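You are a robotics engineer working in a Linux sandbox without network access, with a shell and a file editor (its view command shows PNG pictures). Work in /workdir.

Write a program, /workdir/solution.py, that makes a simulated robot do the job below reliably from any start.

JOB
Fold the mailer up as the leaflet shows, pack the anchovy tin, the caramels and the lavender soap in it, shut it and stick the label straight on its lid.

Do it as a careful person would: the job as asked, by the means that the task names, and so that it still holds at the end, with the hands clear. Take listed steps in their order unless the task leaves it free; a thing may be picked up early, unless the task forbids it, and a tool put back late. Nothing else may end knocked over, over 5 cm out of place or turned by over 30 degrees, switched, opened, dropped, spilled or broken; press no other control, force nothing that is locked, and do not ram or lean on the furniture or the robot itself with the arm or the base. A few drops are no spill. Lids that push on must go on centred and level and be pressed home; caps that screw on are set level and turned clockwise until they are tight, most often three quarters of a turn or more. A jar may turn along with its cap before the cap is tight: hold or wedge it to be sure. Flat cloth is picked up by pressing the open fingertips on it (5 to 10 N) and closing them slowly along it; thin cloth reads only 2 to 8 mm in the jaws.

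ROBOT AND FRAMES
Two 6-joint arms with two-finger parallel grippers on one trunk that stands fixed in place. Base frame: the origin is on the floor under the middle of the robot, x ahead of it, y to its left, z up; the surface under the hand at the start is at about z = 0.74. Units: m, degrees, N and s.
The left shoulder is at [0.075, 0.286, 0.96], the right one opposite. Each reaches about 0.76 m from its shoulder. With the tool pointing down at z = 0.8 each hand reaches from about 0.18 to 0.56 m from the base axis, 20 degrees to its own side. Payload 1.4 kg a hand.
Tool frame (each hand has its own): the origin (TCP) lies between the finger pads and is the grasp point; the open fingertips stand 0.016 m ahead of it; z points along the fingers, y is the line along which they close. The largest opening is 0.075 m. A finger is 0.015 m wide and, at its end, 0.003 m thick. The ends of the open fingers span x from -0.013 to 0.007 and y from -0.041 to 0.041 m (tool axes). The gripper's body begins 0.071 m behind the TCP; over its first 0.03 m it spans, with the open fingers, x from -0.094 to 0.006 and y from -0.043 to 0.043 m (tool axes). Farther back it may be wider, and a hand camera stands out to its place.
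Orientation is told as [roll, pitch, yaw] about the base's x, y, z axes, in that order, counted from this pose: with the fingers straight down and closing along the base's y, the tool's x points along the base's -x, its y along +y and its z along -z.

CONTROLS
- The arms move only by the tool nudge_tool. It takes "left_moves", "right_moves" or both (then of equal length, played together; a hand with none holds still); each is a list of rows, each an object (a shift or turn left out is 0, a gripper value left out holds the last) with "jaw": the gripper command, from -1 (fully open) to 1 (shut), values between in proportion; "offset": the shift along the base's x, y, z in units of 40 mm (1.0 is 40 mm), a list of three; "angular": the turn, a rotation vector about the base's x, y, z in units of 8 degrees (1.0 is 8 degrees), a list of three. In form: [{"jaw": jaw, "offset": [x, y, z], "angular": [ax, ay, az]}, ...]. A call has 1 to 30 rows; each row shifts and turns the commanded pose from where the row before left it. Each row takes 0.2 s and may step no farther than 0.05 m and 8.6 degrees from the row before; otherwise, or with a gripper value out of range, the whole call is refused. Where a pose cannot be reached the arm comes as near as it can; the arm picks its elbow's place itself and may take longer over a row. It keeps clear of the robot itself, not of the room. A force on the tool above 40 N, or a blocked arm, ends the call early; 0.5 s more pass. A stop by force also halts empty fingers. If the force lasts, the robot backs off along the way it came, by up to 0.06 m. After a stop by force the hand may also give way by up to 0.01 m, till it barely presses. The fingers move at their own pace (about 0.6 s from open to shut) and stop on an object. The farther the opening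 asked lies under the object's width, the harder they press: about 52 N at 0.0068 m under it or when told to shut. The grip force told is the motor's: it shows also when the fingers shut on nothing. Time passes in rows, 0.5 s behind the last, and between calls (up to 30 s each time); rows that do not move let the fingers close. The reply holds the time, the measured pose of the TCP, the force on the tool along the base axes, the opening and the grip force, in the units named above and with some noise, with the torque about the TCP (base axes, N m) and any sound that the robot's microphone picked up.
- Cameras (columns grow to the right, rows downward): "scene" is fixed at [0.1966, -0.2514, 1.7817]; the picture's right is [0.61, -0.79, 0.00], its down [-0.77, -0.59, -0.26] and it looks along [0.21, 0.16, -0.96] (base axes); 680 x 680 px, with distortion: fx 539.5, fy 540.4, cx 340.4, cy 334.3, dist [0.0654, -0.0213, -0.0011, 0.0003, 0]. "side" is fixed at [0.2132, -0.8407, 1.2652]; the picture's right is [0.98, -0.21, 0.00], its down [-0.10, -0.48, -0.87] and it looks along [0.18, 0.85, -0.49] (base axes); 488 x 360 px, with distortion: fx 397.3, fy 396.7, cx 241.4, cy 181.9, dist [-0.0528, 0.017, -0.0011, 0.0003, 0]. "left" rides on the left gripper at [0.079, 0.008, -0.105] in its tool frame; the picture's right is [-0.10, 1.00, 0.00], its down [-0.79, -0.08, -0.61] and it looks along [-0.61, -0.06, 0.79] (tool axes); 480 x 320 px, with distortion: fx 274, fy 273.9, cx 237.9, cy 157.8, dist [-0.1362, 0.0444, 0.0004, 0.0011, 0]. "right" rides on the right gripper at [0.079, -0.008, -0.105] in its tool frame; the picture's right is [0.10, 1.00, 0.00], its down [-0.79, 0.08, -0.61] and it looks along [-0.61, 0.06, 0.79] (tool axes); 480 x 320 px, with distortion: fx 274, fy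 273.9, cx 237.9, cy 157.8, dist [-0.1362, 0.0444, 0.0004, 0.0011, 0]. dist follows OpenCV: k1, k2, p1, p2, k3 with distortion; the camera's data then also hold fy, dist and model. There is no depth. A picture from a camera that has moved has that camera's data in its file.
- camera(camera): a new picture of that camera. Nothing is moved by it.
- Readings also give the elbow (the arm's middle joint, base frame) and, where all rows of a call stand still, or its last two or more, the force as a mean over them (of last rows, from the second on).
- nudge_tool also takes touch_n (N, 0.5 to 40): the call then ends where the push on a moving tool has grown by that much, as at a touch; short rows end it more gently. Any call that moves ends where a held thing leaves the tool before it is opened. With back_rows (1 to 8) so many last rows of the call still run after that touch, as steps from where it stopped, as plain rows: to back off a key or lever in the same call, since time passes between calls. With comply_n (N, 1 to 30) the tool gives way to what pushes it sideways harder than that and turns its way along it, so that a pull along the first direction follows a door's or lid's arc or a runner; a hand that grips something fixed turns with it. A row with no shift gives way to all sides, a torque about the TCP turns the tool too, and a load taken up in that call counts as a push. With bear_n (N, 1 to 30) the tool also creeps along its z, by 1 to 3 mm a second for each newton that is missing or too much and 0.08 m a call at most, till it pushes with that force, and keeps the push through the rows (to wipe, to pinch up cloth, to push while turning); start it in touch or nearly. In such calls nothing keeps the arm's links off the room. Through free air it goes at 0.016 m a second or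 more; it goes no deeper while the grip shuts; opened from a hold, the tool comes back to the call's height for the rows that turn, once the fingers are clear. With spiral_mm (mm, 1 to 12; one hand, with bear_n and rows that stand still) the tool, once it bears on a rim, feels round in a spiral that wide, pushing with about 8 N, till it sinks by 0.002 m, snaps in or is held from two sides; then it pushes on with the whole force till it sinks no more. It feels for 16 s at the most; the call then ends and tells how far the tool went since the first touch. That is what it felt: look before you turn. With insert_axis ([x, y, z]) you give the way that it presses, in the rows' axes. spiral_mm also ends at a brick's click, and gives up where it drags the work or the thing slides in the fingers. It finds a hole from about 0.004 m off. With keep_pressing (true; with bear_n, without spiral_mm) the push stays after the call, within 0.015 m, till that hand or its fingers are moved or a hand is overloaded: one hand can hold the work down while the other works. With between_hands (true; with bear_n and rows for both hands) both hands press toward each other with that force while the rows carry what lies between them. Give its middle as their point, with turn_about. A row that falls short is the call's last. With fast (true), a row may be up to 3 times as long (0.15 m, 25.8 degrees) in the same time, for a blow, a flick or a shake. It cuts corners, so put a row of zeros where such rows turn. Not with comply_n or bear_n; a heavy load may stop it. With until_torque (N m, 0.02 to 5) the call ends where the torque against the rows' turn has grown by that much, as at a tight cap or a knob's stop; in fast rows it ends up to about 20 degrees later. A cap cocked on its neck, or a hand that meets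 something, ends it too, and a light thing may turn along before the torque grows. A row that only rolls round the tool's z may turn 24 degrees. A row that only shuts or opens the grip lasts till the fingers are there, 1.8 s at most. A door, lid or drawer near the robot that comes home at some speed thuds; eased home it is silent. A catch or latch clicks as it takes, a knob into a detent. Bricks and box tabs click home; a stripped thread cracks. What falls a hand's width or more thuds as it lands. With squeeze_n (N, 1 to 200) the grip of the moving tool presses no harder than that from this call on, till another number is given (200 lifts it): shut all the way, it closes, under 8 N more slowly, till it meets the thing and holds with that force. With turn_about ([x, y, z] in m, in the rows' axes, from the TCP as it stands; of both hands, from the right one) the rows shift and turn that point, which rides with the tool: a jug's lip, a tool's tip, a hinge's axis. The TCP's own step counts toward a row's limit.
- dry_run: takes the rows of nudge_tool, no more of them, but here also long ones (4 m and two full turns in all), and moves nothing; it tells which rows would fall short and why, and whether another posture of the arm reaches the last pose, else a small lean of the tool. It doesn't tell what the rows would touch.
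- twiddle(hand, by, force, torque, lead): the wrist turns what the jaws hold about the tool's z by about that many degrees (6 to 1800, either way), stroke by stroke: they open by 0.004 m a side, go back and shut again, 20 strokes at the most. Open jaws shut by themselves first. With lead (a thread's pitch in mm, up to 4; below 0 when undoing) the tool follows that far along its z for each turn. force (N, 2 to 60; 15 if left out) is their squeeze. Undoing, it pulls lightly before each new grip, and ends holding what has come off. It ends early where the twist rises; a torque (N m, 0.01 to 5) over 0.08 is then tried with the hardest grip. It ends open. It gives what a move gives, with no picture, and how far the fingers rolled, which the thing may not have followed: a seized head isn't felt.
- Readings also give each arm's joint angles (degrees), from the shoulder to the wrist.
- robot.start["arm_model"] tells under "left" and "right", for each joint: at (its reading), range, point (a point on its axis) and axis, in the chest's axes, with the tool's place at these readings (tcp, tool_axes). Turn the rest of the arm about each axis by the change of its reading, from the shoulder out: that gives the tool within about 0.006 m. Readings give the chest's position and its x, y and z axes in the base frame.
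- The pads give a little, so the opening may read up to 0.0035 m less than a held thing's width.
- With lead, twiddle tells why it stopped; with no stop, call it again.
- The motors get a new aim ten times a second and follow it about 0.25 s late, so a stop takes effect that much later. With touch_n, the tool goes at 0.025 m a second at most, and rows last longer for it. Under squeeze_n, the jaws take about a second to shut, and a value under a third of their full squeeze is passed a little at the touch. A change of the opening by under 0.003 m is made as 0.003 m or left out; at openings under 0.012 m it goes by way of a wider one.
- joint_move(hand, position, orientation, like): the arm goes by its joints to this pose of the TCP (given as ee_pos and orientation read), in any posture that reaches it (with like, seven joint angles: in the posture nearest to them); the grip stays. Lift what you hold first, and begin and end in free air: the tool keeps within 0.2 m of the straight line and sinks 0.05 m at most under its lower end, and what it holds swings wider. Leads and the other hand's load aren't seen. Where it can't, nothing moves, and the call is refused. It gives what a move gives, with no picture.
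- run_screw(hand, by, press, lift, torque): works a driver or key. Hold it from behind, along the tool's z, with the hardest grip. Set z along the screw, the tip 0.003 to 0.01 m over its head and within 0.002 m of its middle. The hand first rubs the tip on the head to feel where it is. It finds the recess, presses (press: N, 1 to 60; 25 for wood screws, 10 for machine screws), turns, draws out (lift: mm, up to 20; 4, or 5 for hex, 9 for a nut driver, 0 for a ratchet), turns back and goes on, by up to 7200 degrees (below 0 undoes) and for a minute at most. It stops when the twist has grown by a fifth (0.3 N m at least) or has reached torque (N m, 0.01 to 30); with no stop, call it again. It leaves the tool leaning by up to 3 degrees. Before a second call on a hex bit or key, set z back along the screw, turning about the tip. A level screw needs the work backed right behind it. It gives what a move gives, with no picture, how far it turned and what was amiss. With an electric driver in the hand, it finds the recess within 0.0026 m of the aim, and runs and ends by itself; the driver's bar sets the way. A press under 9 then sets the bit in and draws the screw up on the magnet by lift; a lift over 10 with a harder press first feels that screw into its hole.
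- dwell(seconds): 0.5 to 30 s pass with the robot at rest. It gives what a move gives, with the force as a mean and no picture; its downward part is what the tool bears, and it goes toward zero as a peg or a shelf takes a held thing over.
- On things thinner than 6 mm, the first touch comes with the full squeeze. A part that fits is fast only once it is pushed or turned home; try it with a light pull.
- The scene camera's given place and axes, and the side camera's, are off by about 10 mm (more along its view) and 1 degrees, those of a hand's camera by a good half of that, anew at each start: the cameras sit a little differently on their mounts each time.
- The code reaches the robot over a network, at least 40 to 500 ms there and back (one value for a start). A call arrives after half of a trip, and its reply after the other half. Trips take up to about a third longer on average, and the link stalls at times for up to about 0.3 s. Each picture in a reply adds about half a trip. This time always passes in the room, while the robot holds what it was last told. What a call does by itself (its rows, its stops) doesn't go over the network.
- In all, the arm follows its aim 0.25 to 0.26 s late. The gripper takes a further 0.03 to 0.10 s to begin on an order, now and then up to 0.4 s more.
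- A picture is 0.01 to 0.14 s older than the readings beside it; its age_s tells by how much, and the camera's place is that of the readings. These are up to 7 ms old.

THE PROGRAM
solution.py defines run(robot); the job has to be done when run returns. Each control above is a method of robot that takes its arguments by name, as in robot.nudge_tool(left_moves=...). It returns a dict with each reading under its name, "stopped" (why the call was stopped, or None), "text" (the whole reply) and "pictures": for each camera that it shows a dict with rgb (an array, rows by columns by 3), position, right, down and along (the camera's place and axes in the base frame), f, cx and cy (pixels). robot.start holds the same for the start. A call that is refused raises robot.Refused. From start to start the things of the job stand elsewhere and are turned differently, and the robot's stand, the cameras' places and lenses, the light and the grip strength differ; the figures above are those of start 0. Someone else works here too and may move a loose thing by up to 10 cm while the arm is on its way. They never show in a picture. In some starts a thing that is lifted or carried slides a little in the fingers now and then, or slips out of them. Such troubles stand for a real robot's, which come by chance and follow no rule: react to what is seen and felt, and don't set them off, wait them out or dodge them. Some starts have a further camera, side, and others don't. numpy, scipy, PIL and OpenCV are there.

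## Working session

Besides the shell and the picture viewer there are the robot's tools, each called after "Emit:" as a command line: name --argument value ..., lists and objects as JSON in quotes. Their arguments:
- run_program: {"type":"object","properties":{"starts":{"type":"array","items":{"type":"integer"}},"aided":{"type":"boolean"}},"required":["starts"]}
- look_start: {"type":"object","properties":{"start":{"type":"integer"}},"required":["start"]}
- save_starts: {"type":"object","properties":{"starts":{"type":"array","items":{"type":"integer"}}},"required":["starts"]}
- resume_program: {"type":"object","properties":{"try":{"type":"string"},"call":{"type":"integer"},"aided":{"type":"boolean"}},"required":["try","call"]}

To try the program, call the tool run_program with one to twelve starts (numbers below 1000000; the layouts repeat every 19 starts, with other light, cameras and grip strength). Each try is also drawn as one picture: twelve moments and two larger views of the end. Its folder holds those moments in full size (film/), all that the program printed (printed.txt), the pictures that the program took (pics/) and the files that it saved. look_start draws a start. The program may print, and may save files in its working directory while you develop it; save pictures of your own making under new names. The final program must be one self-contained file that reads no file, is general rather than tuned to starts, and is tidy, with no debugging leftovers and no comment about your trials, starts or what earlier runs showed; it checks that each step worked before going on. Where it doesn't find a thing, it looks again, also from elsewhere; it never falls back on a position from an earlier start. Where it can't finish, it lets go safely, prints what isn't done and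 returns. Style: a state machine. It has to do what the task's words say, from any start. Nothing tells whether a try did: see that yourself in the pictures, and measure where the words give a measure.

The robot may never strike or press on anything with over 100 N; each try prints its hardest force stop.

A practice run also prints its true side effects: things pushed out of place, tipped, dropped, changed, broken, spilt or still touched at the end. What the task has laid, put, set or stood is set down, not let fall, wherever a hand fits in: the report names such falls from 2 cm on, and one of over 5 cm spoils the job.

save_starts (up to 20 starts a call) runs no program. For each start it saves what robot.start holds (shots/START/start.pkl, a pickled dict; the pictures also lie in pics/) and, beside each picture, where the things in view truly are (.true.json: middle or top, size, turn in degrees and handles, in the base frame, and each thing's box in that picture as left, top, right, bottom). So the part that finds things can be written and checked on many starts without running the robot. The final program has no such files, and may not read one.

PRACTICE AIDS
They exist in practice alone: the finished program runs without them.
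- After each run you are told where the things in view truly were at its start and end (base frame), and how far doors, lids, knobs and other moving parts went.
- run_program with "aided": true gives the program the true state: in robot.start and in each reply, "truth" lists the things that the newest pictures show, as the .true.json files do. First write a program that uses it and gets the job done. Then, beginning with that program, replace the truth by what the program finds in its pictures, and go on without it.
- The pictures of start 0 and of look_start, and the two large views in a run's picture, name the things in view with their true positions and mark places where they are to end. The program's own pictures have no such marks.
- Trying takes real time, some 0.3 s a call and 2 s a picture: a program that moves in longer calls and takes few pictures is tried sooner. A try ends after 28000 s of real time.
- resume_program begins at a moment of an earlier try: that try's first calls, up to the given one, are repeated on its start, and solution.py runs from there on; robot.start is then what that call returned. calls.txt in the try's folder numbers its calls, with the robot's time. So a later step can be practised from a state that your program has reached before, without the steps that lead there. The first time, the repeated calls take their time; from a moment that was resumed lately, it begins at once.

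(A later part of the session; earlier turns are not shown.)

```bash
cd /workdir; cat src/e_fold.py
```

```text
# ---------------------------------------------------------------- folding

def pad(R, facing, opening=0.075):
    """The inner corner of that fingertip whose pad faces the given way."""
    return SPINE - np.array([0, opening / 2, 0]) * np.sign(R[:, 1] @ facing)


def behind_edge(T, edge, R, tip, depth):
    """The tool pose in which a finger lies against an edge of the panel T and reaches behind it."""
    along = R[:, 2] - max(0.0, R[:, 2] @ T[:3, 2]) * T[:3, 2]
    return tip_at(place(T, edge) + depth * unit(along), R, tip)


FLANK = np.array([-0.016, 0, 0.004])  # a point on the fingers' slanting edge
PALM = np.array([0.005, 0, -0.071])  # the edge of the gripper's body, between the fingers


class Folder(Worker):
    """The moves that fold the mailer up. The hand that is named works; the other holds."""

    def __init__(self, hands):
        super().__init__(hands)
        self.locked, self.folds, self.holder = set(), {}, None

    def hold(self, hand, x, y, R, force=20.0, height=0.1, raised=0.0):
        """Press the mailer down with the shut fingers, at a spot that may be raised by so much till then."""
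        self.approach(hand, tip_at([x, y, 0.015 + raised], R), height, SHUT)
        self.holder = hand
        self.go(hand, tip_at([x, y, CARD], R), step=0.005, push=-3 * UP)
        self.bear_down(hand, force)

    def bear_down(self, hand, force, rows=3):
        """Press down with a force, or with less where the joints' friction brings its reading near the robot's limit."""
        self.press(hand, -0.7 * force * UP, rows)
        self.press(hand, -min(force, 0.7 * force + 31 - length(self.hands[hand].force)) * UP)

    @staticmethod
    def on_side(hand, x, twist, lean=43):
        """The pose in which the shut fingers lie on top of a finished side."""
        return tip_at([x, SIDE[hand] * 0.092, 0.067], rz(-SIDE[hand] * twist) @ sided(hand, 90, 0, -lean), FLANK)

    def hold_side(self, hand, twist=8.0, x=-0.004):
        """Hold the mailer down by a side: on the flat strip, or on the top once it is rolled."""
        if hand not in self.locked:
            return self.hold(hand, -0.008, SIDE[hand] * 0.142, sided(hand, 30, 4, -33), 22)
        self.approach(hand, shifted(self.on_side(hand, x, twist), 0.013 * UP), 0.10, SHUT)
        self.hands[hand].contact, self.holder = FLANK, hand
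        self.go(hand, self.on_side(hand, x, twist), step=0.004, push=-2 * UP)
        self.bear_down(hand, 20, 7)

    def let_go(self, hand, height=0.1):
        """Ease the push, lift the fingers off, and draw them back along their length if their tips were pressing."""
        arm = self.hands[hand]
        self.press(hand, -2 * UP, 4)
        if arm.contact is FLANK:
            self.hands.go(hand, shifted(arm.goal, 0.03 * UP), step=0.008)
            arm.contact = TIP
            return
        here = arm.pose
        back = -here[:3, 2] / max(0.5, -here[2, 2])
        self.hands.go(hand, shifted(here, 0.012 * UP), step=0.006)
        self.hands.go(hand, shifted(here, 0.012 * UP + (height - 0.012) * back))

    def reach_edge(self, hand, edge, inward, R, force):
        """Set an open finger on the table beside a flat panel and push its pad against the cut edge.

        Gives the height at which the fingertip reads there.
        """
        arm = self.hands[hand]
        arm.contact = tip = pad(R, inward)
        for down in (3.0, 4.5, 6.0):
            self.go(hand, tip_at(edge - 0.011 * inward + 0.008 * UP, R, tip), step=0.008, rest=1, free=True)
            self.go(hand, tip_at(edge - 0.008 * inward, R, tip), step=0.003, push=-3 * UP, rest=1)
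            ground = np.clip(place(arm.pose, tip)[2] - TABLE, -0.004, 0.005)
            self.trace("down", hand, tip)
            self.go(hand, tip_at(edge + ground * UP, R, tip), step=0.002, push=(2 + down / 2) * inward - down * UP)
            self.press(hand, force * inward - down * UP)
            self.trace("edge", hand, tip)
            if place(arm.pose, tip)[2] - TABLE < ground + 0.0006:
                break
            self.press(hand, -1.0 * UP)
        self.press(hand, force * inward + 0.5 * UP)
        return ground

    def swing(self, hand, crease, goal, station, force=0.0, most=10.0, step=6.0, gain=150.0, rows=3):
        """Turn a crease to an angle; station(angle) gives the pose, the way the panel moves and a further push.

        The push that the crease needs is found on the way, from how far the fingertip trails, and is given
        back; None tells that the finger has slipped off the edge against which it pushed.
        """
        arm, start = self.hands[hand], self.angles[crease]
        marks = np.linspace(start, goal, int(abs(goal - start) / step) + 2)
        for last, mark in zip(marks, marks[1:]):
            poses, normals, pushes = zip(*[station(a) for a in np.linspace(last, mark, rows + 1)[1:]])
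            self.angles[crease] = mark
            for _ in range(3):
                self.follow({hand: poses}, pushes={hand: [p + force * n for p, n in zip(pushes, normals)]})
                miss = (place(arm.goal, arm.contact) - place(arm.pose, arm.contact)) @ self.box[:3, :3]
                self.trace(f"swing {mark:.0f} force {force:.1f}", hand, arm.contact)
                if length(pushes[-1]) > 5 and miss @ unit(pushes[-1]) < -0.022:
                    return None
                lag = miss @ normals[-1]
                spent, force = force >= most, np.clip(force + gain * lag, 0.0, most)
                if lag < 0.006 or spent or not gain:
                    break
                poses, normals, pushes = poses[-1:] * 2, normals[-1:] * 2, pushes[-1:] * 2
        return force

    def set_crease(self, hand, crease, station, force, seconds=8.0):
        """Hold a fold till it has set, and ease it back to where it will rest."""
        fold = self.folds[crease] = self.angles[crease]
        self.hands.call("dwell", seconds=seconds)
        self.trace("held", hand, self.hands[hand].contact)
        rest = 0.62 * (fold - 5)
        angles = np.linspace(fold, rest - 4, int((fold - rest) / 6) + 2)[1:]
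        poses, normals, _ = zip(*[station(a) for a in angles])
        self.angles[crease] = rest
        self.follow({hand: poses}, pushes={hand: [n * force * max(0.0, (a - rest) / (fold - rest) - 0.3) for a, n in zip(angles, normals)]})

    def pry(self, hand, crease, station, lift, step):
        """Lift a flat panel by the grip of a pad on its cut edge, so far that it stays a little raised."""
        self.swing(hand, crease, step / 2, station, 0.5, gain=0, rows=7)
        if self.swing(hand, crease, lift, station, 2.0, gain=0, step=2 * step, rows=7) is None:
            station(1.0)
            self.angles[crease] = 1.0
        else:
            self.hands.call("dwell", seconds=3)
            self.swing(hand, crease, 10, station, 0.0, gain=0, step=2 * step, rows=5)

    def leave(self, hand, away, distance=0.04):
        """Move off a panel, and back along the fingers."""
        arm = self.hands[hand]
        off = shifted(arm.goal, self.box[:3, :3] @ away)
        self.hands.go(hand, off, shifted(off, -distance * off[:3, 2]), step=0.015)
        arm.contact = TIP

    # ------------------------------------------------------------ front and back

    def crease_walls(self, hand):
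        """Crease the back wall by lifting all that lies before it, and the front wall on the way down."""
        s, helper = SIDE[hand], OTHER[hand]
        edge, ground = np.array([-0.1208, s * 0.036, 0.0]), 0.0

        def lifted(a):
            return inverse(folded({"back": a})["back"])

        def prying(a):
            T, R = lifted(a), sided(hand, -97, 5, -15)
            return tip_at(place(T, edge) + ground * UP, R, pad(R, AHEAD)), T[:3, 2], 8 * T[:3, 0]

        def resting(a):
            T, R = lifted(a), sided(hand, -92, 24, -24)
            return behind_edge(T, edge, R, pad(R, AHEAD), 0.018), T[:3, 2], T[:3, 0] * np.interp(a, [20, 50], [2.5, 0])

        def on_floor(a):
            return tip_at(place(lifted(a), [0.015, -s * 0.02, CARD + 0.001]), sided(helper, np.interp(a, [10, 35], [-20, -65]), 0, -32))

        bent = self.angles["back"]
        self.approach(hand, shifted(prying(0)[0] if bent < 5 else resting(bent)[0], [-0.012 - 0.0003 * bent, 0, 0.03]), 0.06, OPEN)
        self.hold(helper, 0.092, -s * 0.02, sided(helper, -72, -5, -40), 20, 0.08, 0.0008 * bent * (self.sight.root == "floor"))
        self.sight.root = "back"
        for lift in (38, 42, 44):
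            if self.angles["back"] < 5:
                self.angles["back"] = 0.0
                ground = self.reach_edge(hand, edge, AHEAD, prying(0)[0][:3, :3], 8)
                self.pry(hand, "back", prying, lift, 7)
                self.leave(hand, -0.012 * AHEAD, 0.0)
                self.check({("back",): (0, 24)})
        self.expect(self.angles["back"] >= 5, "the front edge of the blank didn't come up")
        first = self.angles["back"] = max(self.angles["back"] - 1, 7)
        self.go(hand, shifted(resting(first)[0], [-0.02, 0, 0]), step=0.01, rest=1, free=True)
        self.hands[hand].contact = pad(resting(first)[0][:3, :3], AHEAD)
        self.go(hand, resting(first)[0], step=0.004, push=resting(first)[2])
        self.press(helper, -14 * UP)
        force = self.swing(hand, "back", 72, resting, 1.0, most=3, step=8, gain=50, rows=4)
        self.set_crease(hand, "back", resting, force, 6)

        rest = self.angles["back"]
        self.let_go(helper, 0.06)
        self.go(helper, shifted(on_floor(rest), 0.02 * UP), on_floor(rest), step=0.015, rest=1)
        down = np.linspace(rest, 7, 12)
        self.follow({helper: [on_floor(a) for a in down], hand: [resting(a - 1)[0] for a in down]})
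        self.trace("tipped", hand, self.hands[hand].contact)
        self.sight.root, self.angles["front"] = "floor", 20.0
        station = self.front_station(hand, 0.036, 3.0, 0.075)
        pose, normal, push = station(20)
        self.follow({helper: line(on_floor(7), on_floor(0), 0.0012), hand: [pose] * 5}, pushes={helper: -22 * UP, hand: push + 2 * normal})
        self.trace("pressed", hand, self.hands[hand].contact)
        self.swing(hand, "front", 40, station, 2.5, most=8, step=5, gain=150)
        self.press(helper, -15 * UP)
        force = self.swing(hand, "front", 70, station, 2.5, most=5, step=8, gain=100)
        self.set_crease(hand, "front", station, force, 5)
        self.leave(hand, -0.008 * AHEAD, 0.03)
        self.let_go(helper, 0.08)

    @staticmethod
    def front_station(hand, y, along, opening):
        def station(a):
            T = folded({"front": a})["front"]
            R = sided(hand, np.interp(a, [70, 150], [-92, -102]), np.interp(a, [60, 110, 150], [24, 12, 17]), -22)
            edge = [np.interp(a, [110, 150], [-0.1208, -0.114]), SIDE[hand] * y, 0]
            return behind_edge(T, edge, R, pad(R, AHEAD, opening), 0.015), T[:3, 2], T[:3, 0] * np.interp(a, [25, 55], [along, 0])
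        return station

    def overfold_front(self, hand, fold):
        """Push the front wall far over, so that it springs back to upright."""
        helper, station = OTHER[hand], self.front_station(hand, 0.06, 1.5, 0.04)
        self.hold(helper, 0.018, SIDE[helper] * 0.083, sided(helper, 90, 5, -40), 18)
        self.approach(hand, shifted(station(self.angles["front"])[0], [-0.012, 0, 0]), 0.09, jaws_at(0.04))
        self.hands[hand].contact = pad(station(0)[0][:3, :3], AHEAD, 0.04)
        force = self.swing(hand, "front", fold, station, 1.0, most=5, step=10, gain=100)
        self.set_crease(hand, "front", station, force)
        self.leave(hand, -0.012 * AHEAD)
        self.let_go(helper, 0.08)

    def overfold_back(self, hand, fold):
        """Push the back wall over by a wing of the lid, and farther on by the foot of the lid."""
        s, helper = SIDE[hand], OTHER[hand]

        def station(a):
            T = folded({**self.angles, "back": a})["lid"]
            R = sided(hand, 30, np.interp(a, [45, 80], [16, 3]), np.interp(a, [60, 110], [-58, -45]))
            return behind_edge(T, [0.185, s * 0.14, 0], R, SPINE, np.interp(a, [35, 60, 102, 130], [0.016, 0.025, 0.03, 0.08])), T[:3, 2], np.zeros(3)

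        if fold < 110:
            self.hold(helper, -0.025, -s * 0.045, sided(helper, -90, 16, -28), 15)
        else:
            self.hold_side(helper)
        self.approach(hand, shifted(station(self.angles["back"] - 6)[0], s * 0.045 * LEFT), 0.05, SHUT)
        self.go(hand, station(self.angles["back"] - 6)[0], step=0.015, rest=1, free=True)
        self.trace("behind", hand, SPINE)
        self.hands[hand].contact = SPINE
        force = self.swing(hand, "back", fold, station, 0.5, most=5, step=8, gain=80)
        self.set_crease(hand, "back", station, force)
        self.go(hand, tip_at(place(station(self.angles["back"] - 6)[0], TIP) + s * 0.05 * LEFT, sided(hand, 30, 16, -50)))
        self.hands[hand].contact = TIP
        self.let_go(helper, 0.08)

    # ------------------------------------------------------------ ears

    def fold_ear(self, hand, end, fold):
        """Push an ear round low down, where the push hardly moves its wall."""
        s, ear, helper = SIDE[hand], f"{hand} {end} ear", OTHER[hand]
        x, swings = {"front": (-0.075, [(58, 20, -13), (60, 16, -18), (50, 16, -17)]),
                     "back": (0.075, [(40, -12, -30), (52, 12, -31), (62, 20, -29)])}[end]

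        def station(a):
            T = folded({**self.angles, ear: a})[ear]
            R = sided(hand, *[np.interp(a, [0, 70, 145], k) for k in zip(*swings)])
            return tip_at(place(T, [x, s * 0.138, -0.005]), R), T[:3, 2], np.zeros(3)

        self.hold_side(helper)
        self.approach(hand, shifted(station(self.angles[ear] - 18)[0], [0, 0.04 * s, 0.02]), 0.05, SHUT)
        self.go(hand, station(self.angles[ear] - 18)[0], step=0.012, rest=1, free=True)
        force = self.swing(hand, ear, fold, station, 0.7, most=3, step=10, gain=80)
        self.set_crease(hand, ear, station, min(force, 1.2))
        self.leave(hand, -0.012 * station(self.angles[ear])[1], 0.08)
        self.let_go(helper)

    # ------------------------------------------------------------ sides

    def bend_side(self, hand, outer, roll):
        """Take a side strip to be bent so; gives the pose of its inner wall."""
        self.angles.update({hand + " outer": outer, hand + " top": roll / 2, hand + " inner": roll / 2})
        return folded(self.angles)[hand + " inner"]

    def strip_end(self, hand):
        """How high the end of a side strip stands."""
        return place(folded(self.angles)[hand + " inner"], [0, SIDE[hand] * 0.227, 0])[2]

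    def pry_side(self, hand):
        """Lift the end of a flat strip by its cut edge, far enough for it to stay a little raised."""
        s, ground = SIDE[hand], 0.0
        edge, inward, R = np.array([-0.014, s * 0.227, 0.0]), -s * LEFT, sided(hand, 4, 21, -5)

        def prying(a):
            end = place(self.bend_side(hand, 1, 2 * a), edge)
            chord = unit(np.array([edge[0], s * 0.0983, 0]) - end)
            return tip_at(end + ground * UP, R, pad(R, inward)), s * np.cross(chord, AHEAD), chord * np.interp(a, [15, 25], [9, 7])

        self.approach(hand, shifted(prying(0)[0], -0.012 * inward + 0.03 * UP), 0.06, OPEN)
        ground = self.reach_edge(hand, edge, inward, R, 9)
        self.angles[hand + " inner"] = 0.0
        self.pry(hand, hand + " inner", prying, 22, 4.5)
        self.leave(hand, -0.015 * inward, 0.0)
        self.check({(hand + " top", hand + " inner"): (0, 22)})

    def raise_side(self, hand):
        """Get a finger under the raised end of a strip, pinch it, and crease its outer wall."""
        s, arm, helper = SIDE[hand], self.hands[hand], OTHER[hand]
        edge, inward, opening = np.array([-0.005, s * 0.227, 0.0]), -s * LEFT, 0.05

        def under(k):
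            T = self.bend_side(hand, outer + k * (18 - outer), roll + k * (24 - roll))
            R = sided(hand, 0, 15, np.interp(k, [0, 1], [-32, -42]))
            depth = min(0.03, (place(T, edge)[2] - 0.003) / -R[2, 2])
            return behind_edge(T, edge, R, pad(R, inward, opening), depth), T[:3, 2], -s * T[:3, 1]

        def pinched(*bends):
            T = self.bend_side(hand, *bends)
            return tip_at(place(T, [-0.002, s * 0.197, CARD / 2]), T[:3, :3] @ rx(-s * 90) @ aim(0, 20, 0))

        self.hold(helper, 0.025, -s * 0.032, sided(helper, -99, 22, -27), 24)
        for _ in range(3):
            if self.strip_end(hand) < 0.011:
                self.pry_side(hand)
        self.expect(self.strip_end(hand) >= 0.011, f"the end of the {hand} strip didn't come up")
        outer, roll = self.angles[hand + " outer"], self.angles[hand + " top"] + self.angles[hand + " inner"]
        first = under(0)[0]
        if length(place(self.box @ first, TIP) - arm.tip) > 0.07:
            self.approach(hand, shifted(first, -0.025 * inward + 0.02 * UP), 0.06, jaws_at(opening))
        self.go(hand, shifted(first, -0.025 * inward + 0.002 * UP), step=0.01, jaw=jaws_at(opening), rest=1, free=True)
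        arm.contact = pad(first[:3, :3], inward, opening)
        self.go(hand, first, step=0.005, push=1.5 * inward)
        self.trace("under", hand, arm.contact)
        for k in (0.33, 0.66, 1.0):
            pose, normal, push = under(k)
            self.go(hand, pose, step=0.006, push=push + 1.2 * normal)
        arm.contact = TIP
        self.go(hand, pinched(25, 27), step=0.004, jaw=SHUT, squeeze_n=20, rest=4)
        self.trace(f"pinched {arm.opening}", hand)
        for stops in (np.linspace((25, 27), (55, 16), 8), np.linspace((55, 16), (86, 8), 8)):
            self.follow({hand: [pinched(*a) for a in stops[1:]]}, pushes={hand: 1.5 * inward})
        self.hands.call("dwell", seconds=6)
        self.trace("held", hand)
        self.follow({hand: [pinched(*a) for a in np.linspace((86, 8), (50, 16), 8)[1:]]})
        self.hands.grip(hand, jaws_at(0.03), squeeze_n=200)
        self.leave(hand, np.zeros(3), 0.05)
        self.let_go(helper)

    def draw_ears(self, hand, twist):
        """Lay the fingers across the top edges of the ears and draw them to the middle: that pulls their walls upright.

        Walls that lean out put their ears in the way of the sides.
        """
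        s, R = SIDE[hand], rz(-SIDE[hand] * twist) @ sided(hand, 90, 0, -46)
        # For each stroke: the push, and its stops as the place ahead and up, the opening and the roll toward the back.
        strokes = [(8, [(-0.046, 0.063, 0.0, 0), (-0.029, 0.059, 0.0, 0)]),
                   (18, [(0.006, 0.065, 0.074, 2), (0.001, 0.058, 0.046, 5), (0.001, 0.057, 0.046, -2)])]

        def over(x, z, _, roll):
            return tip_at([x, s * 0.101, z], ry(roll) @ R, FLANK)

        self.approach(hand, shifted(over(*strokes[0][1][0]), 0.012 * UP), 0.10, SHUT)
        self.hands[hand].contact, self.holder = FLANK, hand
        for force, stops in strokes[int(self.angles["front"] > 87):]:
            self.go(hand, shifted(over(*stops[0]), 0.012 * UP), step=0.01, jaw=jaws_at(stops[0][2]), rest=2, free=True)
            self.go(hand, over(*stops[0]), step=0.004, push=-2 * UP)
            self.press(hand, -0.7 * force * UP)
            for last, stop in zip(stops, stops[1:]):
                path = np.linspace(last, stop, 11 if last is stops[0] else 3)[1:]
                self.follow({hand: [over(*k) for k in path]}, {hand: jaws_at(path[:, 2])}, {hand: -force * UP}, rest=2)
                self.trace("drawn", hand, FLANK)
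            if stops is strokes[0][1]:
                self.go(hand, shifted(over(*stops[-1]), 0.012 * UP), step=0.004)
        self.hands.call("dwell", seconds=25)
        self.angles.update(front=87.0, back=86.0)
        self.let_go(hand)

    def roll_side(self, hand, twist):
        """One open finger turns the inner wall over and down while the other backs the outer wall; then they pinch the side."""
        s, helper = SIDE[hand], OTHER[hand]
        # For each stop: the place of each fingertip outward and up (mm), the push outward and up (N), their place ahead and their lean.
        stops = [[172, 64, 211, 25, 0, 0, -8, 24], [150, 76, 189, 37, -0.7, 0.3, -8, 24], [122, 85, 161, 46, -1.2, 0.1, -8, 24],
                 [92, 85, 131, 46, -2.2, -1.2, -8, 24], [85, 76, 118, 44, -3, -6, -8, 24], [81, 66, 108, 42, -4, -10, -8, 24],
                 [77, 55, 103, 38, -3, -10, -8, 26], [74, 43, 103, 34, -1, -6, -6, 28], [75, 31, 103, 30, 0, -3, 4, 34]]

        def station(stop):
            lead, trail = np.array([[stop[6], s * stop[0], stop[1]], [stop[6], s * stop[2], stop[3]]]) / 1000
            R = rx(-s * np.degrees(np.arctan2(stop[1] - stop[3], stop[2] - stop[0]))) @ aim(0, stop[7], 0)
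            return tip_at((lead + trail) / 2, R), jaws_at(min(0.075, length(lead - trail))), [0, s * stop[4], stop[5]]

        if self.angles[hand + " top"] + self.angles[hand + " inner"] > 70:
            stops[1:7] = [[150, 82, 183, 46, 0, 0, -8, 24], [112, 82, 141, 50, -0.3, 0, -8, 24], [92, 80, 115, 54, -1, 0, -8, 24],
                          [83, 78, 103, 56, -1.5, -0.5, -8, 24], [81, 68, 102, 50, -1, -3, -8, 24], [78, 58, 102, 44, -1, -6, -8, 26]]
        if helper not in self.locked:
            self.draw_ears(helper, twist)
        self.hold_side(helper, twist)
        first = station(stops[0])[0]
        self.approach(hand, shifted(first, [0, s * 0.035, 0.02]), 0.05, OPEN)
        self.go(hand, first, rest=1, free=True)
        self.hands.heard = ""
        for last, stop in zip(stops, stops[1:]):
            poses, jaws, pushes = zip(*[station(k) for k in np.linspace(last, stop, 5)[1:]])
            self.follow({hand: poses}, {hand: jaws}, {hand: pushes}, squeeze_n=200)
            self.trace(f"rolled {stop[:4]} {self.hands[hand].opening}", hand)
            lag = (place(self.hands[hand].goal, TIP) - self.hands[hand].tip) @ self.box[:3, 1:3]
            self.expect(length(lag) < 0.02, f"the {hand} strip has caught on something")
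        self.bend_side(hand, 90, 180)
        for squeeze in (10, 15):
            if hand not in self.locked:
                self.lock_side(hand, squeeze)
        self.hands.grip(hand, jaws_at(0.03), squeeze_n=200)
        self.go(hand, *[station(stops[k])[0] for k in (-3, 3, 2)], step=0.012, jaw=jaws_at(0.04))
        self.let_go(helper)
        if hand not in self.locked:
            self.angles.update({hand + " outer": 52.0, hand + " top": 34.0, hand + " inner": 70.0})

    def lock_side(self, hand, squeeze):
        """Tilt the hand that pinches a side till its palm presses on the top, and the tabs click into their slots.

        A firm pinch brings the tabs over the slots, a light one keeps them there, and the open jaws let them slide home.
        """
        s, arm, helper = SIDE[hand], self.hands[hand], OTHER[hand]
        inward, hold = -s * LEFT, self.hands[helper].push

        def over(z, roll):
            return tip_at([-0.028, s * 0.094, z], rx(s * roll) @ aim(0, 48, 0), PALM)

        self.go(hand, shifted(over(0.081, 0), 0.01 * inward), step=0.004, jaw=jaws_at(0.038), push=-UP, squeeze_n=200)
        arm.contact = PALM
        self.go(hand, shifted(over(0.073, 0), 0.01 * inward), step=0.002, push=-20 * UP, rest=15)
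        self.trace(f"pressed 10 {arm.opening} {arm.force}", hand, PALM)
        self.go(hand, shifted(over(0.079, 0), 0.01 * inward), step=0.002, push=-UP)
        self.go(hand, over(0.081, 0), step=0.002, jaw=SHUT, squeeze_n=30, rest=6)
        self.trace(f"pinched {arm.opening}", hand, PALM)
        self.hands.grip(hand, jaws_at(0.016), squeeze_n=200)
        self.go(hand, over(0.080, 4), step=0.002, jaw=SHUT, squeeze_n=squeeze, rest=7)
        self.trace(f"pinched {arm.opening}", hand, PALM)
        try:
            for force in (10, 17, 24):
                self.go(hand, over(0.075, 5), step=0.002, push=force * (0.1 * inward - UP), rest=3)
                self.trace(f"pressed {force} {arm.opening} {arm.force}", hand, PALM)
                if "click" in self.hands.heard:
                    break
            self.go(hand, over(0.074, 9), step=0.002, push=14 * (0.15 * inward - UP), rest=1)
            for force in (14, 20, 26, 31, 35):
                self.go(hand, over(0.073, 9), step=0.002, push=force * (0.1 * inward - UP), rest=4, jaw=jaws_at(0.016), squeeze_n=200)
                self.trace(f"pressed {force} {arm.opening} {arm.force}", hand, PALM)
                if "click" in self.hands.heard and force > 22:
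                    break
        except Overload:
            self.hands.press(helper, hold)
        if "click" in self.hands.heard:
            self.lock(hand)
        self.press(hand, -2 * UP, 6)
        arm.contact = TIP

    def lock(self, side):
        """A side that is locked holds its ears and the front and back walls square."""
        self.locked.add(side)
        self.square |= {"front", "back"} | {f"{side} {part}" for part in ("outer", "top", "inner", "front ear", "back ear")}
        self.angles.update(dict.fromkeys(self.square, 90.0))
```

```bash
cd /workdir; cat src/h_plan.py src/z_job.py
```

```text
# ---------------------------------------------------------------- making room

COARSE = BALLS[(RADII >= 0.025) | (BALLS[:, 0] == 3) & (BALLS[:, 3] > 0.005) | (BALLS[:, 3] == -0.086) & (abs(BALLS[:, 2]) > 0.02)
               | (BALLS[:, 1] == -0.1)]
PIVOT = np.array([0.04, 0.0, 0.0])  # the middle of the blank
HOME = on_table(0, 0, 0)
AMPLE, LEAST = 0.022, 0.006


def thinned(points, step=0.012):
    return np.unique(np.round(points / step), axis=0) * step


def apart(poses, pose):
    """How far poses on the table are from one; a turn counts by how far it takes a point 0.15 m out."""
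    return np.hypot(length(poses[..., :3, 3] - pose[:3, 3]), 0.15 * length(poses[..., :3, 0] - pose[:3, 0]))


class Puppet:
    """An arm in a rehearsal: it is always where it is told to be."""

    goal, contact, opening, force, push = HOME, TIP, 0.0, np.zeros(3), np.zeros(3)
    pose = property(lambda self: self.goal)
    tip = property(lambda self: place(self.goal, TIP))


class Rehearsal(Hands):
    """Stands in for the hands, and notes where they and the card would go."""

    def __init__(self, worker):
        self.worker, self.arms = worker, {h: Puppet() for h in HANDS}
        self.stops, self.pairs, self.card, self.aside = {}, [], np.zeros((0, 3)), []

    def call(self, *_, **__):
        pass

    settle = call

    def grip(self, hand, jaw, **_):
        self[hand].opening = 0.075 * (1 - np.mean(jaw)) / 2

    def follow(self, paths, jaws=None, rest=0, pushes=None, **_):
        for hand, path in paths.items():
            arm, jaw, push = self[hand], (jaws or {}).get(hand), (pushes or {}).get(hand)
            if jaw is not None:
                self.grip(hand, jaw)
            stops = zip(path, np.broadcast_to(0.0 if push is None else push, (len(path), 3)))
            for arm.goal, push in list(stops)[::-5][::-1]:
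                self.stops.setdefault(hand, []).append((arm.goal, place(arm.goal, arm.contact), push, arm.opening))
        if len(self.stops) == 2:
            self.pairs.append([len(self.stops[h]) - 1 for h in HANDS])
        self.card, self.heard = thinned(np.vstack([self.card, place(HOME, self.worker.outline())])), "click"


class Understudy(Closer):
    """Goes through a step without moving or looking, with the mailer at the origin."""

    box, peeling = HOME, []

    def __init__(self, worker):
        self.hands, self.sight = Rehearsal(self), SimpleNamespace(root=worker.sight.root)
        self.angles, self.square, self.locked = dict(worker.angles), set(worker.square), set(worker.locked)
        self.folds, self.loads, self.peeling = {}, {}, worker.peeling

    def check(self, *_):
        pass

    expect = take_views = check

    def approach(self, hand, local, height, jaw=None):
        self.follow({hand: [local]}, {hand: jaw})

    reach = approach

    def pack(self, name):
        for height in (0.0, 0.1):
            self.approach(GOODS[name]["hand"], self.bed(name) @ shifted(GRASP, height * UP), height, jaws_at(0.05))

    def huddle(self):
        self.pack([*GOODS][-1])

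    def stick_label(self, tilt, lean):
        self.hands.aside = self.peeling
        self.lay_label(lean)
        self.dab_label()


class Planner(Closer):
    """Finds a place at which the arms have room for the next steps, and slides the mailer there."""

    def rehearsals(self, steps):
        """For each step in turn, a rehearsal of each of its ways."""
        worker = self
        for step in steps:
            doubles = [Understudy(worker) for _ in step.ways]
            for worker, way in zip(doubles, step.ways):
                getattr(worker, step.moves)(*way)
            yield [double.hands for double in doubles]

    def card_room(self, points):
        """How far the card keeps from the robot and from the things that are to stay where they are."""
        return np.min([off_robot(self.hands["right"], points)] + [slab.distance(points) for slab in self.solids(*GOODS)], 0).min(-1)

    def margins(self, rehearsal, stations):
        """The least room that a rehearsed step has with the mailer at each station."""
        if len(stations) > 150:
            return np.concatenate([self.margins(rehearsal, part) for part in np.array_split(stations, len(stations) // 100 + 1)])
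        shifts, radii, ordered = stations @ inverse(HOME), COARSE[:, 4], {}
        rooms = [self.card_room(place(shifts, rehearsal.card))]
        rooms += [stations[:, :3, 3] @ normal - offset - 0.03 for normal, offset in self.edges]
        for hand, stops in rehearsal.stops.items():
            arm, (poses, points, pushes, openings) = self.hands[hand], map(np.array, zip(*stops))
            q, points, pushes = arm.posture(shifts[:, None] @ poses), place(shifts, points), pushes @ np.swapaxes(shifts[:, :3, :3], 1, 2)
            _, origins, axes = arm.chain(q)
            led = q - arm.errors[:6] + (np.cross(axes, points[..., None, :] - origins) * pushes[..., None, :]).sum(-1) / STIFFNESS
            balls, ordered[hand] = balls_at(arm, q, openings, COARSE), balls_at(arm, led, openings, COARSE)
            rooms += [np.minimum(arm.slack(q) + 0.004, (arm.room(led) + 4) * 0.003).min(1),
                      (np.minimum(off_robot(arm, ordered[hand]) + 0.004, off_robot(arm, balls) - 0.008) - radii).min((1, 2))]
            rooms += [(slab.distance(balls) - radii).min((1, 2)) for slab in self.solids(*GOODS)]
            rooms += [np.where(pushes[..., 2] < -0.9, points @ normal - offset + 0.01, 1).min(1) for normal, offset in self.edges]
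        for pose in rehearsal.aside:
            balls = balls_at(self.hands["right"], self.hands["right"].posture(pose), 0.03, COARSE)
            rooms += [between(place(shifts, rehearsal.card), np.zeros(len(rehearsal.card)), balls, radii) - 0.012]
        if rehearsal.pairs:
            near, (left, right) = COARSE[:, 0] < 2, (ordered[h][:, list(stops)] for h, stops in zip(HANDS, zip(*rehearsal.pairs)))
            rooms += [between(one[:, :, near], radii[near], other, radii).min(1) + 0.002 for one, other in ((left, right), (right, left))]
        return np.min(rooms, 0)

    def best_station(self, steps):
        """Where to do the next steps, and which of them: a lack of room is weighed against sliding the mailer once more."""
        def lacks(stations, count):
            rooms = np.array([np.max([self.margins(way, stations) for way in ways], 0) for ways in rehearsals[:count]])
            return (np.maximum(AMPLE - rooms, 0) / 0.014) ** 2 + 0.5 * apart(stations, on_table(0.38, 0, 0))

        rehearsals = list(self.rehearsals(steps))
        places = [(x, y, yaw) for x in np.arange(0.3, 0.49, 0.02) for y in np.arange(-0.09, 0.25, 0.03) for yaw in range(-24, 49, 8)]
        stations = np.array([self.box] + [on_table(*p) for p in places])
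        ahead, stays = np.zeros(len(stations)), 0
        for lack in lacks(stations, len(steps))[::-1]:
            stays = 1 + stays * (ahead <= ahead.min() + 1)
            ahead = lack + np.minimum(ahead, ahead.min() + 1)
        far = apart(stations, self.box)
        best = (ahead + 2 * far + (far > 1e-4)).argmin()
        near = stations[:1] if best == 0 else np.array([on_table(*np.add(places[best - 1], (x, y, yaw))) for x in np.linspace(-0.01, 0.01, 5)
                                                        for y in np.linspace(-0.02, 0.02, 5) for yaw in (-4, 0, 4)])
        self.trace(f"station for {stays[best]} steps")
        return near[lacks(near, stays[best]).sum(0).argmin()], steps[:stays[best]]

    def way_to(self, station):
        """Poses of the mailer, close together, that lead to a station: by way of a place where it has room to turn."""
        first, last = (np.r_[place(T, PIVOT)[:2], heading(T)] for T in (self.box, station))
        outline, ways = thinned(self.outline()), []
        for swing in {wrap(last[2] - first[2]), (last[2] - first[2]) % 360, (last[2] - first[2]) % -360}:
            end = np.r_[last[:2], first[2] + swing]
            ways += [[first, end]] + [[first, np.r_[spot, first[2]], np.r_[spot, end[2]], end]
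                                      for spot in [first[:2], last[:2], *plane(0.3, 0.5, -0.08, 0.21, 0, 0.04).reshape(-1, 3)[:, :2]]]

        def poses(way):
            stops = [stop for a, b in zip(way, way[1:])
                     for stop in np.linspace(a, b, int(np.ceil(length((b - a) * [1, 1, 0.0035]) / 0.02)) + 1)[1:]]
            return np.array([on_table(*stop) @ frame(-PIVOT) for stop in [first] + stops])

        def worth(path):
            room = np.min([self.card_room(place(path, outline))] + [place(path, PIVOT) @ n - offset - 0.06 for n, offset in self.edges], 0)
            return np.minimum(room - min(room[0] - 0.002, room[-1] - 0.002, AMPLE), 0).sum() - 0.0005 * len(path)

        return max(map(poses, ways), key=worth)

    def room_after(self, hand, shift, poses):
        """The room that a hand has at these poses after a shift that both hands make."""
        router = Router(self.hands, hand, self.solids(*GOODS), 0.0)
        router.other = place(shift, router.other)
        return router.room(shift @ poses)

    def spots(self, hand, to):
        """Local poses of spots, the best first, on which fingertips can press to slide the mailer to a pose."""
        s = SIDE[hand]
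        if self.stowed:
            return [frame([-0.005, 0.0 if self.loads else s * 0.06, LID_TOP])] * ("lid" in self.square)
        if max(self.angles["front"], self.angles["back"]) > 25:
            return [frame([-0.005, s * (0.14 if self.angles[hand + " outer"] < 15 else 0.035), CARD])]
        middle, swing = place(self.box, [0.03, 0, CARD]), wrap(heading(to) - heading(self.box))
        nearer = [0.38, 0.0, middle[2]] - (middle + place(to, [0.03, 0, CARD])) / 2
        between = inverse(self.box) @ frame(middle + nearer * min(1, 0.045 / length(nearer)), rz(-swing / 2))
        blank = [Slab(np.eye(4), outline, CARD) for *_, outline in PANELS.values()]

        def firm(spot):
            off_card = np.min([slab.distance(spot + np.c_[rectangle(0.02, 0.02), [0] * 4]) for slab in blank], 0).max()
            return off_card < 0.002 and all(place(T, spot) @ normal > offset + 0.02 for normal, offset in self.edges for T in (self.box, to))

        *far, near = place(between, np.outer([0.145, 0.125, 0.105, 0.08], s * LEFT))
        return [frame(spot, between[:3, :3]) for spot in (*filter(firm, far), near)]

    def handhold(self, hand, to):
        """The local pose in which a hand presses on the mailer to slide it to a pose, and the point of the tool that presses."""
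        holds = [(self.on_side(hand, -0.005, twist, lean), FLANK, 0.008) for lean in (43, 32, 22) for twist in (14, 28, 0, 42, -14)
                 if hand in self.locked and "lid" not in self.square]
        holds += [(spot @ tip_at([0, 0, 0], sided(hand, yaw, ahead, leftward)), TIP, 0.003 if holds else 0.015) for spot in self.spots(hand, to)
                  for leftward in (-25, -38, -15) for ahead in (10, 25, -5) for yaw in (0, 30, -30, -60, 60, -90)]
        poses, points, enough = zip(*holds)
        rooms = [self.router(hand, SHUT).room(self.box @ frame(height * UP) @ poses) for height in (0.012, 0.04)]
        rooms += [self.room_after(hand, to @ inverse(self.box), self.box @ poses)]
        best = np.min([*rooms, enough], 0).argmax()
        self.trace(f"hold {hand[0]} {best} of {len(holds)} {poses[best][:3, 3] * 1e3} room {np.array(rooms)[:, best] * 1e3}")
        return poses[best], points[best]

    def slide(self, path):
        """Press on the mailer with the empty hands and take it along some poses.

        Fingertips slip on it, so go on till it is seen to be at the last, as far as the arms have room.
        """
        hands, holds, start, end = [h for h in HANDS if h not in self.loads], {}, self.box, path[-1]
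        for hand in sorted(hands, key=lambda h: -SIDE[h] * self.hands[h].tip[1]):
            pose, self.hands[hand].contact = holds[hand] = self.handhold(hand, end)
            self.travel(hand, start @ shifted(pose, 0.015 * UP), 0.05 + pose[2, 3], SHUT)
        self.look(cameras=["scene", *HANDS])
        if apart(start, self.box) > 0.012:
            raise Moved("the mailer has moved")
        self.follow({h: line(shifted(pose, 0.015 * UP), pose, 0.005) for h, (pose, _) in holds.items()}, pushes=dict.fromkeys(hands, -4 * UP), rest=2)
        missing = np.inf
        for stroke in range(4):
            shifts = np.array([moved(A, gap(B, A) * k) for A, B in zip([self.box, *path], path) for k in (0.33, 0.67, 1)]) @ inverse(self.box)
            rooms = np.array([min(self.room_after(h, shift, self.hands[h].goal[None])[0] for h in hands) for shift in shifts])
            shifts = shifts[np.logical_and.accumulate(rooms > (0.002 if stroke else min(rooms[0] - 0.004, 0.002)))]
            if len(shifts) < 2:
                break
            self.take_along(hands, shifts)
            self.sight.suppose("mailer", moved(self.box, gap(shifts[-1] @ self.box, self.box) * 0.8))
            seen = self.look(0.012, cameras=[c for c in self.sight.cameras if c not in hands])
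            if not seen or not 0.0035 < apart(self.box, end) < missing - 0.001:
                break
            path, missing = [moved(self.box, gap(end, self.box) / 2), end], apart(self.box, end)
        self.lift_off(hands)
        self.expect(self.look(0.006), "the mailer can't be seen")

    def low_points(self, rehearsal, station):
        """Where the card and the hands come near the table in a rehearsed step."""
        shift, points = station @ inverse(HOME), [place(station @ inverse(HOME), rehearsal.card)]
        for hand, stops in rehearsal.stops.items():
            poses, _, _, openings = map(np.array, zip(*stops))
            balls = balls_at(self.hands[hand], self.hands[hand].posture(shift @ poses), openings)
            points += [(balls + RADII[:, None] * way).reshape(-1, 3) for way in np.vstack([np.eye(3), -np.eye(3)])]
        points = np.vstack(points)
        return thinned(points[points[:, 2] < TABLE + 0.03], 0.008)

    def clear(self, now, later):
        """Move the goods that lie at some points, to where they won't be in the way later either."""
        for name in GOODS:
            if name in self.sight.heights and not self.inside(name) and self.solid(name).distance(now).min() < 0.012:
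                self.trace(f"clearing {name}")
                self.clear_away(name, np.vstack([now, later()]))
                self.park(GOODS[name]["hand"])

    def put_back(self, hand):
        """Set what a hand still holds down where it came from."""
        if self.hands.carrying:
            self.put(self.carried, self.origin, 0.095)
            self.park(hand)
        else:
            self.travel(hand, self.at_feeder(*self.pinch)[3], 0.16)
            self.release(hand, 0.03)

    def arrange(self, steps, enough):
        """Make room for the first of the steps, unless it has enough. Gives the way to do it that has the most."""
        def busy():
            return np.vstack([self.low_points(max(ways, key=lambda way: min(AMPLE, self.margins(way, station[None])[0])), station)
                              for ways in self.rehearsals(covered) if ways[0].pairs])

        def rooms():
            return np.minimum([self.margins(way, self.box[None])[0] for way in ways], AMPLE)

        ways, station, covered = next(self.rehearsals(steps)), self.box, steps
        self.trace(f"rooms {rooms() * 1e3}")
        if rooms().max() < enough:
            station, covered = self.best_station(steps)
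        if apart(station, self.box) > 0.001:
            if self.hands.carrying:
                self.put_back(GOODS[self.carried]["hand"])
            path = self.way_to(station)
            self.trace(f"to {station[:2, 3] * 1e3} {heading(station):.0f} in {len(path)}")
            self.clear(place(path, thinned(self.outline())).reshape(-1, 3), busy)
            for _ in range(len(path) // 2 + 2):
                path = path[apart(path[:-1], self.box).argmin():]
                self.slide(np.array_split(path[1:], (len(path) + 4) // 6)[0])
                if apart(station, self.box) < (0.012 if rooms().max() > LEAST + 0.004 else 0.004):
                    break
            for hand in HANDS:
                self.park(hand)
            self.trace(f"rooms {rooms() * 1e3}")
        best = rooms().argmax()
        if ways[best].pairs:
            self.clear(self.low_points(ways[best], self.box), busy)
        return steps[0].ways[best]


# ---------------------------------------------------------------- the job

# A step: whether it is done, its moves, the choices of arguments for them, and how far creases may be folded afterwards.
Step = namedtuple("Step", "name done moves ways ranges")
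ATTEMPTS, MISHAPS = 7, 30
# For each kind of crease: its first and its greatest fold, the angle to which it should spring back, and the least that will do.
FOLDS = {"back": (156, 162, 90, 74), "front": (158, 164, 90, 74), "ear": (142, 158, 86, 66), "wing": (155, 165, 92, 74),
         "tuck": (105, 125, 55, 38)}


class Job(Planner):
    """The state machine. Each state is a method that gives the next state."""

    def __init__(self, hands):
        super().__init__(hands)
        self.step, self.way, self.attempts, self.mishaps, self.surveyed = None, None, Counter(), 0, False

    def further(self, crease):
        """How far to fold a crease for it to spring back as it should."""
        first, most, aim, _ = FOLDS[crease.split()[-1]]
        last = self.folds.get(crease, 0.0)
        return first if last < first else min(last + max(aim - self.angles[crease], 0.0) / 0.55, most)

    def stays(self, crease, short):
        """Whether a crease is no more than so many degrees short of its angle, or will do and can't be folded farther."""
        _, most, aim, least = FOLDS[crease.split()[-1]]
        return self.angles[crease] > (least if self.folds.get(crease, 0.0) >= most else aim - short)

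    def agenda(self):
        """The steps in their order."""
        a, further, stays, sides = self.angles, self.further, self.stays, ("right", "left")
        begun = bool(self.locked) or max(a[c] for c in CREASES if "ear" in c) > 30
        back = {("back",): (20, 116), ("lid",): (-16, 24), **{(h + " wing",): (-8, 32) for h in HANDS},
                **{(h + " back ear",): (-24, 12) for h in HANDS}}
        steps = [Step("crease the front and back walls", min(a["front"], a["back"]) > 24, "crease_walls", [(h,) for h in sides],
                      {("back",): (0, 72), ("front",): (0, 72)}),
                 Step("raise the back wall", a["back"] > 43, "overfold_back", [(h, 105) for h in HANDS], back),
                 Step("stand the back wall up", begun or stays("back", 5), "overfold_back", [(h, further("back")) for h in HANDS], back),
                 Step("stand the front wall up", begun or stays("front", 5), "overfold_front", [(h, further("front")) for h in sides],
                      {("front",): (20, 116), **{(h + " front ear",): (-24, 12) for h in HANDS}})]
        for hand, end in (("right", "front"), ("left", "front"), ("right", "back"), ("left", "back")):
            ear = f"{hand} {end} ear"
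            steps.append(Step(f"fold the {ear} in", a[hand + " outer"] > 35 or stays(ear, 11), "fold_ear",
                              [(hand, end, further(ear))], {(ear,): (-20, 120)}))
        for hand in sides:
            bends = {(hand + " outer",): (0, 96), (hand + " top", hand + " inner"): (0, 30)}
            steps.append(Step(f"raise the {hand} side", a[hand + " outer"] > 35, "raise_side", [(hand,)], bends))
            steps.append(Step(f"roll the {hand} side in", hand in self.locked, "roll_side", [(hand, twist) for twist in (8, 15)],
                              {(hand + " outer",): (0, 96), (hand + " top",): (0, 92), (hand + " inner",): (0, 116),
                               ("front",): (68, 96), ("back",): (68, 96),
                               **{(f"{OTHER[hand]} {end} ear",): (40, 108) for end in ("front", "back")}}))
        steps += [Step(f"pack the {name}", name in self.stowed, "pack", [(name,)], {}) for name in GOODS]
        steps.append(Step("draw the goods off the walls", self.huddled, "huddle", [()], {}))
        for hand in sides:
            wing = hand + " wing"
            steps.append(Step(f"fold the {wing} in", a["lid"] > 60 or stays(wing, 11), "fold_wing", [(hand, further(wing))],
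                              {("lid",): (-20, 28), (wing,): (0, 120)}))
        steps.append(Step("crease the tuck flap", a["lid"] > 60 or stays("tuck", 10), "crease_tuck", [(further("tuck"),)],
                          {("lid",): (-20, 28), ("tuck",): (0, 100)}))
        steps.append(Step("shut the lid", "lid" in self.square, "shut_lid", [(110,)], {("lid",): (0, 96)}))
        steps.append(Step("stick the label on", self.labelled, "stick_label", [self.label_grip()], {}))
        return steps

    def withdraw(self, hand):
        """Ease any push, let go of the card, and draw back; a load stays in the jaws."""
        arm = self.hands[hand]
        if hand in self.loads and self.hands.carrying and not self.holding(self.carried):
            self.release(hand, 0.075)
        self.hands.ease(hand)
        if hand not in self.loads and arm.opening > 0.0015:
            self.hands.grip(hand, jaws_at(min(arm.opening + 0.02, 0.075)), squeeze_n=200)
        arm.contact, router = TIP, self.router(hand)
        if arm.tip[2] < TABLE + 0.14:
            ways = [shifted(arm.goal, 0.07 * unit(way)) for way in (-arm.goal[:3, 2], UP - arm.goal[:3, 2], UP, arm.points[0] - arm.tip)]
            self.hands.go(hand, max(ways, key=lambda T: router.room(line(arm.goal, T, 0.01)).sum()), step=0.012)

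    # ------------------------------------------------------------ states

    def surveying(self):
        self.survey()
        self.surveyed = True
        return "choosing"

    def choosing(self):
        self.step = next((step for step in self.agenda() if not step.done), None)
        if self.step is None:
            return "finishing"
        self.attempts[self.step.name] += 1
        return "arranging" if self.attempts[self.step.name] <= ATTEMPTS else "finishing"

    def arranging(self):
        attempts = self.attempts[self.step.name]
        enough = np.inf if self.way is None else LEAST * (attempts - 1.5 if self.loads else max(1, attempts))
        self.way = self.arrange([step for step in self.agenda() if not step.done], enough)
        return "working"

    def working(self):
        self.trace(f"== {self.step.name} {self.way}")
        getattr(self, self.step.moves)(*self.way)
        return "checking"

    def checking(self):
        for hand in HANDS:
            self.park(hand)
        self.expect(self.check(self.step.ranges, 0.005), "the mailer can't be seen")
        if self.step.moves == "roll_side" and self.attempts[self.step.name] > 1 and self.angles[self.way[0] + " outer"] > 82:
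            self.lock(self.way[0])
        if self.step.moves == "shut_lid" and "lid" in self.square:
            self.check_lid()
        return "choosing"

    def recovering(self):
        """Get the hands clear, and find out how things stand."""
        self.mishaps += 1
        if self.mishaps > MISHAPS:
            return "finishing"
        if not self.surveyed:
            return "surveying"
        for move in (self.withdraw, self.park):
            for hand in sorted(HANDS, key=lambda h: h == self.holder):
                with suppress(Trouble):
                    move(hand)
        if not self.reassess(self.step.ranges):
            self.seek(["mailer"])
        loose = [name for name in GOODS if name not in self.stowed and not (self.hands.carrying and name == self.carried)]
        if self.step.moves == "pack" and self.attempts[self.step.name] > 1:
            self.sight.heights.pop(self.way[0], None)
        lost = [thing for thing in ["feeder"] * (not self.peeled) + loose if not self.locate(thing, 0.003)]
        if lost:
            self.seek(lost)
        return "choosing"

    def finishing(self):
        for hand in HANDS:
            with suppress(Trouble, self.hands.robot.Refused):
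                if hand in self.loads:
                    self.put_back(hand)
                self.rise(hand, 0.1)
                self.park(hand) if self.surveyed else self.stand_aside(hand)
        left = [step.name for step in self.agenda() if not step.done] if self.surveyed else ["find the things"]
        print("Not done: " + "; ".join(left) if left else "The mailer is folded, packed, shut and labelled.")

    def advance(self, state):
        """Go through one state. Gives the next, or None at the end."""
        try:
            return getattr(self, state)()
        except Exception as trouble:
            print(f"While {state}: {trouble}")
            self.trace("caught")
            if self.step and (isinstance(trouble, Moved) or state == "arranging"):
                self.attempts[self.step.name] -= 0.75 if isinstance(trouble, Moved) else 0.5
            return None if state == "finishing" else "recovering"


def run(robot):
    job, state = Job(Hands(robot)), "surveying"
    while state:
        state = job.advance(state)
```

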